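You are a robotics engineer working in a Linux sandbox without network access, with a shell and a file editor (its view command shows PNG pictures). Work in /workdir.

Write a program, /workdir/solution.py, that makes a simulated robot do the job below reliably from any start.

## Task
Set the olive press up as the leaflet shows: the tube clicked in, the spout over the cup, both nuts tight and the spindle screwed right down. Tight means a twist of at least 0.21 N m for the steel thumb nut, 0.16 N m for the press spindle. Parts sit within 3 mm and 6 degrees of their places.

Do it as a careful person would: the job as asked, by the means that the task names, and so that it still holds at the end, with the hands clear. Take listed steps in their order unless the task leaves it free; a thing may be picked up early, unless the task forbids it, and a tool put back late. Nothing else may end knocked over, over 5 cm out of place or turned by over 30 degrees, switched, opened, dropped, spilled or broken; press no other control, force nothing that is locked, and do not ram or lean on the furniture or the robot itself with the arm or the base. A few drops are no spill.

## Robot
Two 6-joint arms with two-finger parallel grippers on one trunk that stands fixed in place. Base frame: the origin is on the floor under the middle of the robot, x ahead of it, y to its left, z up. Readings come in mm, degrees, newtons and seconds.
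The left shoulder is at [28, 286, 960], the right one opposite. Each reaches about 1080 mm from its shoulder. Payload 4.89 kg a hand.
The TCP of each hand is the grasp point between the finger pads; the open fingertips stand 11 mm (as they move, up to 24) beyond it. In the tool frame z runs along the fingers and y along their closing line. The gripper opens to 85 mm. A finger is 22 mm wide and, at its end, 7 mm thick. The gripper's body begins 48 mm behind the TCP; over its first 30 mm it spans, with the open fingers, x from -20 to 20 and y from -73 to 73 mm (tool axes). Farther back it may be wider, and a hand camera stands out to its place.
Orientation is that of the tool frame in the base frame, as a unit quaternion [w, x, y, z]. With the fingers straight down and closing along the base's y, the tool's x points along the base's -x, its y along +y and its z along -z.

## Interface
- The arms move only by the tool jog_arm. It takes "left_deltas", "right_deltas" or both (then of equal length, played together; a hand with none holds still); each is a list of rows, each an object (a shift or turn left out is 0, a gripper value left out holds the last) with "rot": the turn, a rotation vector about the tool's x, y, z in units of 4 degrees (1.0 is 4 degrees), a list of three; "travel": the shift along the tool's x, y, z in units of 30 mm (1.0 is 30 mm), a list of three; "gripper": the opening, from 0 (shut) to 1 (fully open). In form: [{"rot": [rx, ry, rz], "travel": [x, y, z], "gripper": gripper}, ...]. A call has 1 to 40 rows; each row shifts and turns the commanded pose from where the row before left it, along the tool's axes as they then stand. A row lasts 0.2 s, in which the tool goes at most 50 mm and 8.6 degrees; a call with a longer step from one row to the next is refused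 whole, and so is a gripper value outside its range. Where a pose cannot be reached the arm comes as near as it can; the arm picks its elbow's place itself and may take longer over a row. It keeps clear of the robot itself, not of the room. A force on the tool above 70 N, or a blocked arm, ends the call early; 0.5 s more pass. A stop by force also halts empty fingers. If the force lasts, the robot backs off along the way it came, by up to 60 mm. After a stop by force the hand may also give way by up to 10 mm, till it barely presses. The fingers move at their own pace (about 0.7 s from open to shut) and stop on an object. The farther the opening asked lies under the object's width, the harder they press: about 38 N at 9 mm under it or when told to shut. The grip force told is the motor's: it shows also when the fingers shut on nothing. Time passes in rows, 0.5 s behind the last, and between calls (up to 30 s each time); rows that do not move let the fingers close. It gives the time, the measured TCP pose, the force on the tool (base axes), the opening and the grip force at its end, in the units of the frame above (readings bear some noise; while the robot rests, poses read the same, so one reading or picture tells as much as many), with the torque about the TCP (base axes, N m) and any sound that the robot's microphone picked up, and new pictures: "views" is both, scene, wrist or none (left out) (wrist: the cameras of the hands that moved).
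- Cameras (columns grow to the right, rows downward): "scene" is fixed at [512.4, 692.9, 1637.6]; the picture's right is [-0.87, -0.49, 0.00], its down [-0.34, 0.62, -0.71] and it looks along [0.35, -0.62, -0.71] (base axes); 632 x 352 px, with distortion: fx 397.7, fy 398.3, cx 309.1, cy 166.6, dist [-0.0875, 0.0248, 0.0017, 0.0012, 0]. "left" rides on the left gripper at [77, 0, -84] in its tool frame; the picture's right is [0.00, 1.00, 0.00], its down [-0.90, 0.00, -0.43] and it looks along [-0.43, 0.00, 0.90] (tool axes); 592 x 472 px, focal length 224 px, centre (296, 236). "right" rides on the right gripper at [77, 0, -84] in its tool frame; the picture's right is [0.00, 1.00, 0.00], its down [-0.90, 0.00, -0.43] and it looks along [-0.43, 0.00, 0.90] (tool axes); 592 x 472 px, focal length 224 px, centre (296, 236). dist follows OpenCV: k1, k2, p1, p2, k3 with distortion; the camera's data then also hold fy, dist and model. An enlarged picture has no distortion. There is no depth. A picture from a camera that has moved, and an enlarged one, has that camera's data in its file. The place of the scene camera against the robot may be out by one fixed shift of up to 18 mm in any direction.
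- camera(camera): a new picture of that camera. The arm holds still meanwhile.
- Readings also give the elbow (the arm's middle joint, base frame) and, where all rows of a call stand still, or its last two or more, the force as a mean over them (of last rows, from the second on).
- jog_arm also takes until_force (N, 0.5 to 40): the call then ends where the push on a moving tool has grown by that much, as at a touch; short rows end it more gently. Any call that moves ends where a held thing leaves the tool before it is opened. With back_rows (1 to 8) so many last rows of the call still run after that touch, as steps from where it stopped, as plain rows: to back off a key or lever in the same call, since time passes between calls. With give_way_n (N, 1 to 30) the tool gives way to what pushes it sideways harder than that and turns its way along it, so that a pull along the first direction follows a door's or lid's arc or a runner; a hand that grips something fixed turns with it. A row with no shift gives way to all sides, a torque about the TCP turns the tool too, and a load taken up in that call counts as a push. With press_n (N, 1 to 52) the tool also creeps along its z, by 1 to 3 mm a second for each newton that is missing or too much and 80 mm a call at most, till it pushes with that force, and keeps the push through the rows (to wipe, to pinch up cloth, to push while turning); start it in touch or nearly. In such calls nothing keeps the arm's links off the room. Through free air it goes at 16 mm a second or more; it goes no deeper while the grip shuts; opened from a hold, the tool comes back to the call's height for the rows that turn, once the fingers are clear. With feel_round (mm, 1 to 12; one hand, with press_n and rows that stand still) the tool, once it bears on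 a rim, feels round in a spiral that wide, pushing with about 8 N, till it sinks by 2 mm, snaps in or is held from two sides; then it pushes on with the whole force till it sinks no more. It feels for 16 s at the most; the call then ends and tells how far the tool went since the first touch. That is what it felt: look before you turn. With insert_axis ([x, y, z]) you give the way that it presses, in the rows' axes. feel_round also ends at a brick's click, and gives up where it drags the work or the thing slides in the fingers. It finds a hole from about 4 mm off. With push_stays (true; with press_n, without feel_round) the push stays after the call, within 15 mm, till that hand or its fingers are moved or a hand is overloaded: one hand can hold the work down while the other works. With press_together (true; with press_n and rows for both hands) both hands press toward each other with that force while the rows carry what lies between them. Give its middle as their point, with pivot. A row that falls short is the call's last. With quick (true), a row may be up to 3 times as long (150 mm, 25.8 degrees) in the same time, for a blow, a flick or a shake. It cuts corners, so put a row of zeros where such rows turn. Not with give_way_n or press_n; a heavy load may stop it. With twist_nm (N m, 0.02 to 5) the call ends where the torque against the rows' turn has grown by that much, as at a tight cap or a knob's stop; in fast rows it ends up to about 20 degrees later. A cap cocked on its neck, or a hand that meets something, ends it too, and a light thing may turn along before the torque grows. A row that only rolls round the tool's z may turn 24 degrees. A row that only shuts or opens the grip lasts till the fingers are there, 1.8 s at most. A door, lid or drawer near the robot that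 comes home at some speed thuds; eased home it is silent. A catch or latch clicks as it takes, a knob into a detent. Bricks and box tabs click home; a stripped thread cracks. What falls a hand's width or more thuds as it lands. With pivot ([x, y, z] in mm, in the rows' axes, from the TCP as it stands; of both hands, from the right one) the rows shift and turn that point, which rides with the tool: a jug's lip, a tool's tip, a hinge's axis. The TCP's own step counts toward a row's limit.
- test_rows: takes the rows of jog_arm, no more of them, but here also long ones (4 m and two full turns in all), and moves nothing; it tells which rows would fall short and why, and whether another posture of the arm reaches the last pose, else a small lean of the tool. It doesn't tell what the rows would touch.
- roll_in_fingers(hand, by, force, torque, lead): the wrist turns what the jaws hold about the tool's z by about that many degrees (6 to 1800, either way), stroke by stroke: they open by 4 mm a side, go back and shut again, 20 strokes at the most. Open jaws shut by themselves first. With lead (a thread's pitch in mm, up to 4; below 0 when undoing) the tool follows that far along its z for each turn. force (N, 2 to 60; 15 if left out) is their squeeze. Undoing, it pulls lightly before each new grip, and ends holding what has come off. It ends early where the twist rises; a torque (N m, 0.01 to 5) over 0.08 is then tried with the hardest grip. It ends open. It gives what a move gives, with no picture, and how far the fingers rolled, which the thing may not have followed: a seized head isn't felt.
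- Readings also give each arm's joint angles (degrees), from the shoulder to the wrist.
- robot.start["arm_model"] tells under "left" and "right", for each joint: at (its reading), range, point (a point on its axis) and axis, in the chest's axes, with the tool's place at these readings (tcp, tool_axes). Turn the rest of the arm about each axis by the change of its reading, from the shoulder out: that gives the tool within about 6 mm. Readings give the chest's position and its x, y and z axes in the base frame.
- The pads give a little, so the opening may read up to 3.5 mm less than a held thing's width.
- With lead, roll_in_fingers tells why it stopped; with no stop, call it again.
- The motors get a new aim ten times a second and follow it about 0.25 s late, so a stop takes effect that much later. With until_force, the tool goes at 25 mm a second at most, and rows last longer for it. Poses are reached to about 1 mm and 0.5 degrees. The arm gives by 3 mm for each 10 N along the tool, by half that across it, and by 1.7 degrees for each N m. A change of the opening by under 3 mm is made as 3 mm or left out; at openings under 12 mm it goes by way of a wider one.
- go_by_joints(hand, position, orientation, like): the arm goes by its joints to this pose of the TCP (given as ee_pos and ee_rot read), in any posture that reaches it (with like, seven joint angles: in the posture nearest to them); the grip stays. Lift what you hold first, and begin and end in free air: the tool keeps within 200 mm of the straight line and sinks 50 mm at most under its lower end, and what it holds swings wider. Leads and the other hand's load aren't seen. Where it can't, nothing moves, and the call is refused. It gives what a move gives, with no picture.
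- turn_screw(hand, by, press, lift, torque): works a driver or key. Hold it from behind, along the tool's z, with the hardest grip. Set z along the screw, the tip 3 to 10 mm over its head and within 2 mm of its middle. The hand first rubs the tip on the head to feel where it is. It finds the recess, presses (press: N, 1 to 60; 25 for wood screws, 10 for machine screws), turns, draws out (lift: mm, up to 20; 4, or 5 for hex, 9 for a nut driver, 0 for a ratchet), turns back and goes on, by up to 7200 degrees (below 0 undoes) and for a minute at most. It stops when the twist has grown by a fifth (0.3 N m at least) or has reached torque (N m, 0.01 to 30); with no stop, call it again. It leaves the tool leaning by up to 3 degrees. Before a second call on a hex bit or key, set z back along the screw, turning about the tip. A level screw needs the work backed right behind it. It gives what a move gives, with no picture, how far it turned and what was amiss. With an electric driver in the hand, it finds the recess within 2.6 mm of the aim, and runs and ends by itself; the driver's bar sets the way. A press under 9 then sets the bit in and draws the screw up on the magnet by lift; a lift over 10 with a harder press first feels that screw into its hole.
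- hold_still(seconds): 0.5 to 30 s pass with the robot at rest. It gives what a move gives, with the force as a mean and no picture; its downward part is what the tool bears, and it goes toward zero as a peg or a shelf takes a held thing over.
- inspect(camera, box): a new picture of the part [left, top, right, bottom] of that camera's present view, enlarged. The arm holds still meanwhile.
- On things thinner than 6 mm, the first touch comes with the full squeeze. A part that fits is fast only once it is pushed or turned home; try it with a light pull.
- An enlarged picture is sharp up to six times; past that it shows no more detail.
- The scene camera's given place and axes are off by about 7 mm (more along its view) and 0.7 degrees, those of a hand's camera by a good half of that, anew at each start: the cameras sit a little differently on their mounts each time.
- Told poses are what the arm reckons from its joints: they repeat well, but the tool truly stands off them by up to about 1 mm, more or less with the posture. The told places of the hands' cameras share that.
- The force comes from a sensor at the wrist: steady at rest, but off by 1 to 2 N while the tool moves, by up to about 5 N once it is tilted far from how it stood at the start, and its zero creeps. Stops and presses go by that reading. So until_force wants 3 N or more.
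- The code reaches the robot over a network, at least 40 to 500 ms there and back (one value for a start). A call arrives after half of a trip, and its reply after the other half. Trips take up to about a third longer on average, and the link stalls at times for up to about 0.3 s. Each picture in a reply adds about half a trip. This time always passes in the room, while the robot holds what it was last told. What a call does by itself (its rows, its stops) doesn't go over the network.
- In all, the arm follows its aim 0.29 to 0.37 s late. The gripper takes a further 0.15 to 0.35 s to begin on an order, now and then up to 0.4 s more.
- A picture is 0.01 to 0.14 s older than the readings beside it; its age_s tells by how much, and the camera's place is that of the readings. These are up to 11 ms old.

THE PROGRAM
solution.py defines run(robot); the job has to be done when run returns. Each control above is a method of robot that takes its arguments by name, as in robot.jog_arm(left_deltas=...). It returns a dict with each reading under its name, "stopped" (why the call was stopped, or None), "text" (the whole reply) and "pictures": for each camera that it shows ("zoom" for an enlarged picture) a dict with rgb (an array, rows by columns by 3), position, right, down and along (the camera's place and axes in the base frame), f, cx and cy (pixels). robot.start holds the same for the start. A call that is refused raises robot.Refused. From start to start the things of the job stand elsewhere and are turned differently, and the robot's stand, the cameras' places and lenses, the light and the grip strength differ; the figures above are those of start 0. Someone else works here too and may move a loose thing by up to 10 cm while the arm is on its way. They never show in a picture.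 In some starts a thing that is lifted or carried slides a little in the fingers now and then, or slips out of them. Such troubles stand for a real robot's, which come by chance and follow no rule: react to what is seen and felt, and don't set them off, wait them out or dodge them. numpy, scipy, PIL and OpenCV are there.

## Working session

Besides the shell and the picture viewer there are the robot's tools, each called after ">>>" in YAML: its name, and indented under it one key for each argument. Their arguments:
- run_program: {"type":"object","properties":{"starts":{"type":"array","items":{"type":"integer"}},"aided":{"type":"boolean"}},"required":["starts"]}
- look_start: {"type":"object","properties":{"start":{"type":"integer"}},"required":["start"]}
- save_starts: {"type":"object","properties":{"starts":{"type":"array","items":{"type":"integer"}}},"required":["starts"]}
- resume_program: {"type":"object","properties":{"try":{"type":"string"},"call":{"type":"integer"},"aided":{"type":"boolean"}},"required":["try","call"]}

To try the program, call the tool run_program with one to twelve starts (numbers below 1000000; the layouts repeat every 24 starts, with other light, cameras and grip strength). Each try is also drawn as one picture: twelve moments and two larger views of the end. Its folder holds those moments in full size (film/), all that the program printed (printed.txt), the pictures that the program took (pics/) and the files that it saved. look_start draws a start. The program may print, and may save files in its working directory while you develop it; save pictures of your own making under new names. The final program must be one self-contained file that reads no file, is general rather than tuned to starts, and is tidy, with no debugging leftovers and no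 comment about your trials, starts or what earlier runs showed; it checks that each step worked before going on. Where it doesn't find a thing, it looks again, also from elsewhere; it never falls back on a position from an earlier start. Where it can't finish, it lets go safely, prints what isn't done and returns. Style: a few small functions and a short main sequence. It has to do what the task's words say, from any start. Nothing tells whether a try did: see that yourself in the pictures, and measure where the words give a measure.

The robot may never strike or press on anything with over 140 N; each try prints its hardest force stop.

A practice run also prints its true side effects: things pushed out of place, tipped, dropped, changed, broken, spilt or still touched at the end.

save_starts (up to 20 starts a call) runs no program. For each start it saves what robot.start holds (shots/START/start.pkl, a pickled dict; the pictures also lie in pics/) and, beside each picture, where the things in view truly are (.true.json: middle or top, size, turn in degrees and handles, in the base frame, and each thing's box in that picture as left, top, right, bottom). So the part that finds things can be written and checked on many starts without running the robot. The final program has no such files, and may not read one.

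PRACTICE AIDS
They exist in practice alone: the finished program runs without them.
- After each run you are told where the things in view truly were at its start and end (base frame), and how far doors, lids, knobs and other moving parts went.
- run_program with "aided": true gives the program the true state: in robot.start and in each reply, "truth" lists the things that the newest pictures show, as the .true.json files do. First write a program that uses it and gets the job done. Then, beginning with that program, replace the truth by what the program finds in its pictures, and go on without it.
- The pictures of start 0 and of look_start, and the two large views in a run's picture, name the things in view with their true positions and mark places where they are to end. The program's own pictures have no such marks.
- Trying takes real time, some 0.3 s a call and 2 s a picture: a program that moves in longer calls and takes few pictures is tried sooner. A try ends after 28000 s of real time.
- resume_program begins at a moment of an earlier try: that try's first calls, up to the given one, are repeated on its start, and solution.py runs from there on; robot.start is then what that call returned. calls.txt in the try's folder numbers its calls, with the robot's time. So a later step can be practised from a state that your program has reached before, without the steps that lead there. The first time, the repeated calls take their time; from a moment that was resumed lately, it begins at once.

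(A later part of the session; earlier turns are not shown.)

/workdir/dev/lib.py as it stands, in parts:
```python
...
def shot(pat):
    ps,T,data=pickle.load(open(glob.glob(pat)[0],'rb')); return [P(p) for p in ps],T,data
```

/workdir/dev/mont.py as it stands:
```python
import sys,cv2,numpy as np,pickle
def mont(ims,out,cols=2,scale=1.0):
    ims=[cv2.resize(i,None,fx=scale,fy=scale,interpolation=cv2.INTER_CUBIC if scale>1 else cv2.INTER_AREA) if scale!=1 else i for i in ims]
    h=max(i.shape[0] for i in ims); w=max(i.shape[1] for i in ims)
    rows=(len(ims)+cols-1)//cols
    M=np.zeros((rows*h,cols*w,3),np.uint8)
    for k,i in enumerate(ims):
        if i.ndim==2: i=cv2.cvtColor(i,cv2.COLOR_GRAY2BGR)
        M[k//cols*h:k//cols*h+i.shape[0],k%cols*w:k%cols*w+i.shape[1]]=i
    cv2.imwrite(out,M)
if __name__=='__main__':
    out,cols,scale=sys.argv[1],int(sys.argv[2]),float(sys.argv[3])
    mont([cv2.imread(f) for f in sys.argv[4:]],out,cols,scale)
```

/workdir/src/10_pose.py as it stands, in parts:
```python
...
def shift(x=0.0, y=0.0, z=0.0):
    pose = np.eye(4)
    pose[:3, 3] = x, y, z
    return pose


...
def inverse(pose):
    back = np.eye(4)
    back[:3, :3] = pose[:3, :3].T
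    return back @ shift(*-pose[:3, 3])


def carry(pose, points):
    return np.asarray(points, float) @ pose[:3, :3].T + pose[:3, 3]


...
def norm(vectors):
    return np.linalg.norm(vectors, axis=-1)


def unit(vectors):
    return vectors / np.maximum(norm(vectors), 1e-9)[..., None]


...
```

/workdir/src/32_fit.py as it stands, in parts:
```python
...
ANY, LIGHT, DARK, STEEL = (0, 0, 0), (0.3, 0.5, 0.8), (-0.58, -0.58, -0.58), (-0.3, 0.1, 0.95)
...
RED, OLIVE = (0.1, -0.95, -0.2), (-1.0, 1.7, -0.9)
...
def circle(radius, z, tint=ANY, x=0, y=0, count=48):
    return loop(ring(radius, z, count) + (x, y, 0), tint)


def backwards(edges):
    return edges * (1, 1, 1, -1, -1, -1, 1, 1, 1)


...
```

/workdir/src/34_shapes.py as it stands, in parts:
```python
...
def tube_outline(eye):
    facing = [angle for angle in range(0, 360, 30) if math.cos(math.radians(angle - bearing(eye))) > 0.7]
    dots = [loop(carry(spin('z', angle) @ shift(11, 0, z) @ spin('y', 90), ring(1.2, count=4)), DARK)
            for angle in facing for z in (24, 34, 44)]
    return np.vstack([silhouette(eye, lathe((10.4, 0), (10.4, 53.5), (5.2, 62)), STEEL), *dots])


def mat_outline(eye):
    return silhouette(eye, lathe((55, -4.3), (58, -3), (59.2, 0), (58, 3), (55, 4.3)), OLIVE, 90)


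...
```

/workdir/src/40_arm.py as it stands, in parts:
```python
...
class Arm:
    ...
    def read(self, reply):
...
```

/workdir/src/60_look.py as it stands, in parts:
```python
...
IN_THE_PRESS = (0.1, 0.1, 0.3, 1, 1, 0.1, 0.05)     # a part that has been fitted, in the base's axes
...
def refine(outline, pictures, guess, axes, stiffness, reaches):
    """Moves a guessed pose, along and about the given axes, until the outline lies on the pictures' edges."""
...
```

View /tmp/m.png

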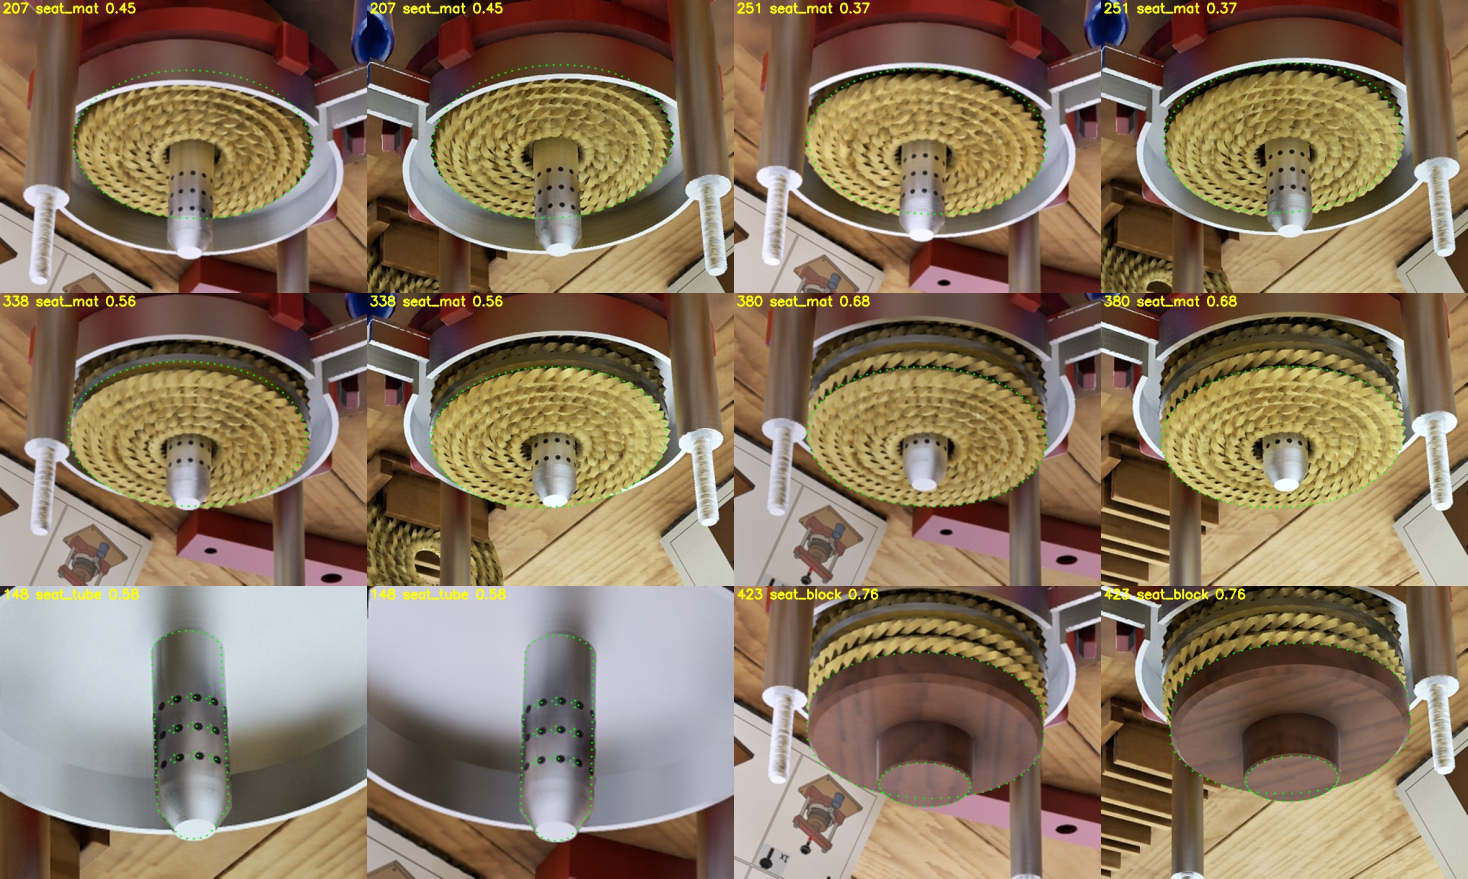

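```bash
cd /workdir/dev && cat > h3.py <<'E'
exec(open('/workdir/dev/lib.py').read())
PRESS={0:(870,-50),1:(870,-50),8:(920,-50),10:(870,-100),13:(870,-50)}
def mat_face(eye,r=57.8,z=2.5):
    return circle(r, math.copysign(z, eye[2]), OLIVE, count=90) if eye[2]>0 else backwards(circle(r,-z,OLIVE,count=90))
def mat_far(eye):
    e=mat_outline(eye); return e[e[:,:2]@unit(eye[:2])<15]
def tube_any(eye):
    e=tube_outline(eye); e[np.all(e[:,6:]==STEEL,axis=1),6:]=0; return e
for name,outs in (('mat',(mat_outline,mat_face,mat_far)),('tube',(tube_outline,tube_any))):
  for s in PRESS:
    for f in sorted(glob.glob(f'/workdir/runs/028_start{s}/f*_seat_{name}.pkl')):
        Ps,Ts,(guesses,axes,press,tr)=shot(f)
        toworld=shift(*PRESS[s])@inverse(press)
        c=min((np.array(t['centre'],float) for t in tr if t['name'].endswith(name)),key=lambda c:norm(c-axes[:3,3]))
        err=lambda T:carry(toworld@T,(0,0,31*(name=='tube')))-c
        o=[]
        for out in outs:
            pose,share=refine(out,Ps,guesses[0],axes,IN_THE_PRESS,(11,5,3,2,1,1)); o+=[err(pose).round(1),round(share,2)]
        print(s,name,c[2],*o)
E
python3 h3.py
```

```text
0 mat 819.0 [-0.1 -0.2 -0.6] 0.52 [ 0.8 -0.3  0.4] 0.63 [-0.  -0.4 -0.6] 0.74
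0 mat 829.0 [-0.5 -0.4 -2. ] 0.41 [-4.4  0.3 -5.1] 0.25 [12.3 -0.3  4.5] 0.35
0 mat 843.0 [ 0.9 -2.9 -0.8] 0.64 [-0.2 -0.6  0.3] 0.44 [ 0.1 -0.8 -0.4] 0.86
0 mat 853.0 [-0.  -0.7 -0. ] 0.71 [-0.  -0.5  0.4] 0.49 [ 0.  -0.7 -0.3] 0.91
1 mat 819.0 [-0.4 -0.4 -0.1] 0.52 [ 0.2 -0.3  0.7] 0.61 [-0.4 -0.6 -0.2] 0.87
1 mat 829.0 [-1.9  0.4 -1.3] 0.36 [-5.7  0.1 -4.6] 0.28 [10.5  0.1  5.7] 0.35
1 mat 843.0 [-1.8 -2.1  0.1] 0.7 [-1.3 -0.1  0.8] 0.51 [-0.4 -0.   0.3] 0.92
1 mat 853.0 [-0.5 -0.2  0.4] 0.73 [-0.5 -0.2  0.8] 0.52 [-0.7 -0.3  0.1] 0.98
8 mat 819.0 [ 0.4  0.1 -0.1] 0.51 [0.9 0.3 0.8] 0.64 [ 0.1  0.1 -0.2] 0.82
8 mat 829.0 [-1.4  0.8 -0.8] 0.46 [-4.7  1.2 -4.5] 0.27 [11.3  2.8  5.7] 0.39
8 mat 843.0 [ 0.1 -2.2 -0.4] 0.66 [-0.5 -0.   0.6] 0.48 [-0.2 -0.3 -0.1] 0.93
8 mat 853.0 [-0.7 -0.1  0.5] 0.69 [-1.  -0.5  0.8] 0.53 [-0.6 -0.6  0.3] 0.97
10 mat 819.0 [ 0.2 -0.3 -0.2] 0.39 [-0.1 -0.3  0.2] 0.53 [-0.4 -0.4 -0.4] 0.75
10 mat 829.0 [-1.6  0.3 -1.6] 0.34 [12.7  1.3  4.6] 0.26 [11.8  0.8  4.6] 0.42
10 mat 843.0 [-0.3 -2.2 -0.7] 0.61 [-0.9 -0.4  0.4] 0.41 [-0.6 -0.3 -0.2] 0.82
10 mat 853.0 [ 0.2 -0.4  0. ] 0.66 [-0.4 -0.5  0.7] 0.5 [-0.2 -0.4  0.1] 0.93
13 mat 819.0 [ 0.1  0.9 -0.2] 0.46 [0.8 0.8 0.6] 0.57 [ 0.   0.8 -0.3] 0.77
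13 mat 829.0 [-2.1 -0.2 -1.8] 0.36 [-5.8  0.4 -4.9] 0.26 [10.1 -0.5  5.3] 0.37
13 mat 843.0 [ 0.1 -1.8 -1.2] 0.56 [-0.7  0.3  0.3] 0.41 [-0.4  0.4 -0.3] 0.79
13 mat 853.0 [-0.4 -0.5  0.1] 0.69 [-0.6 -0.4  0.7] 0.49 [-0.4 -0.4  0.1] 0.95
0 tube 846.0 [-0.1 -0.5 -0.1] 0.61 [-0.5 -0.4 -0. ] 0.79
1 tube 846.0 [-0.1  0.2  0.7] 0.59 [-0.1 -0.3  0.7] 0.85
8 tube 846.0 [-0.3 -0.4  0.7] 0.64 [-0.4 -0.8  0.6] 0.81
10 tube 846.0 [-0.5 -0.2  0.5] 0.6 [-0.6 -0.6  0.5] 0.83
13 tube 846.0 [ 0.1 -0.2  0.2] 0.58 [ 0.  -0.5  0.2] 0.8
```

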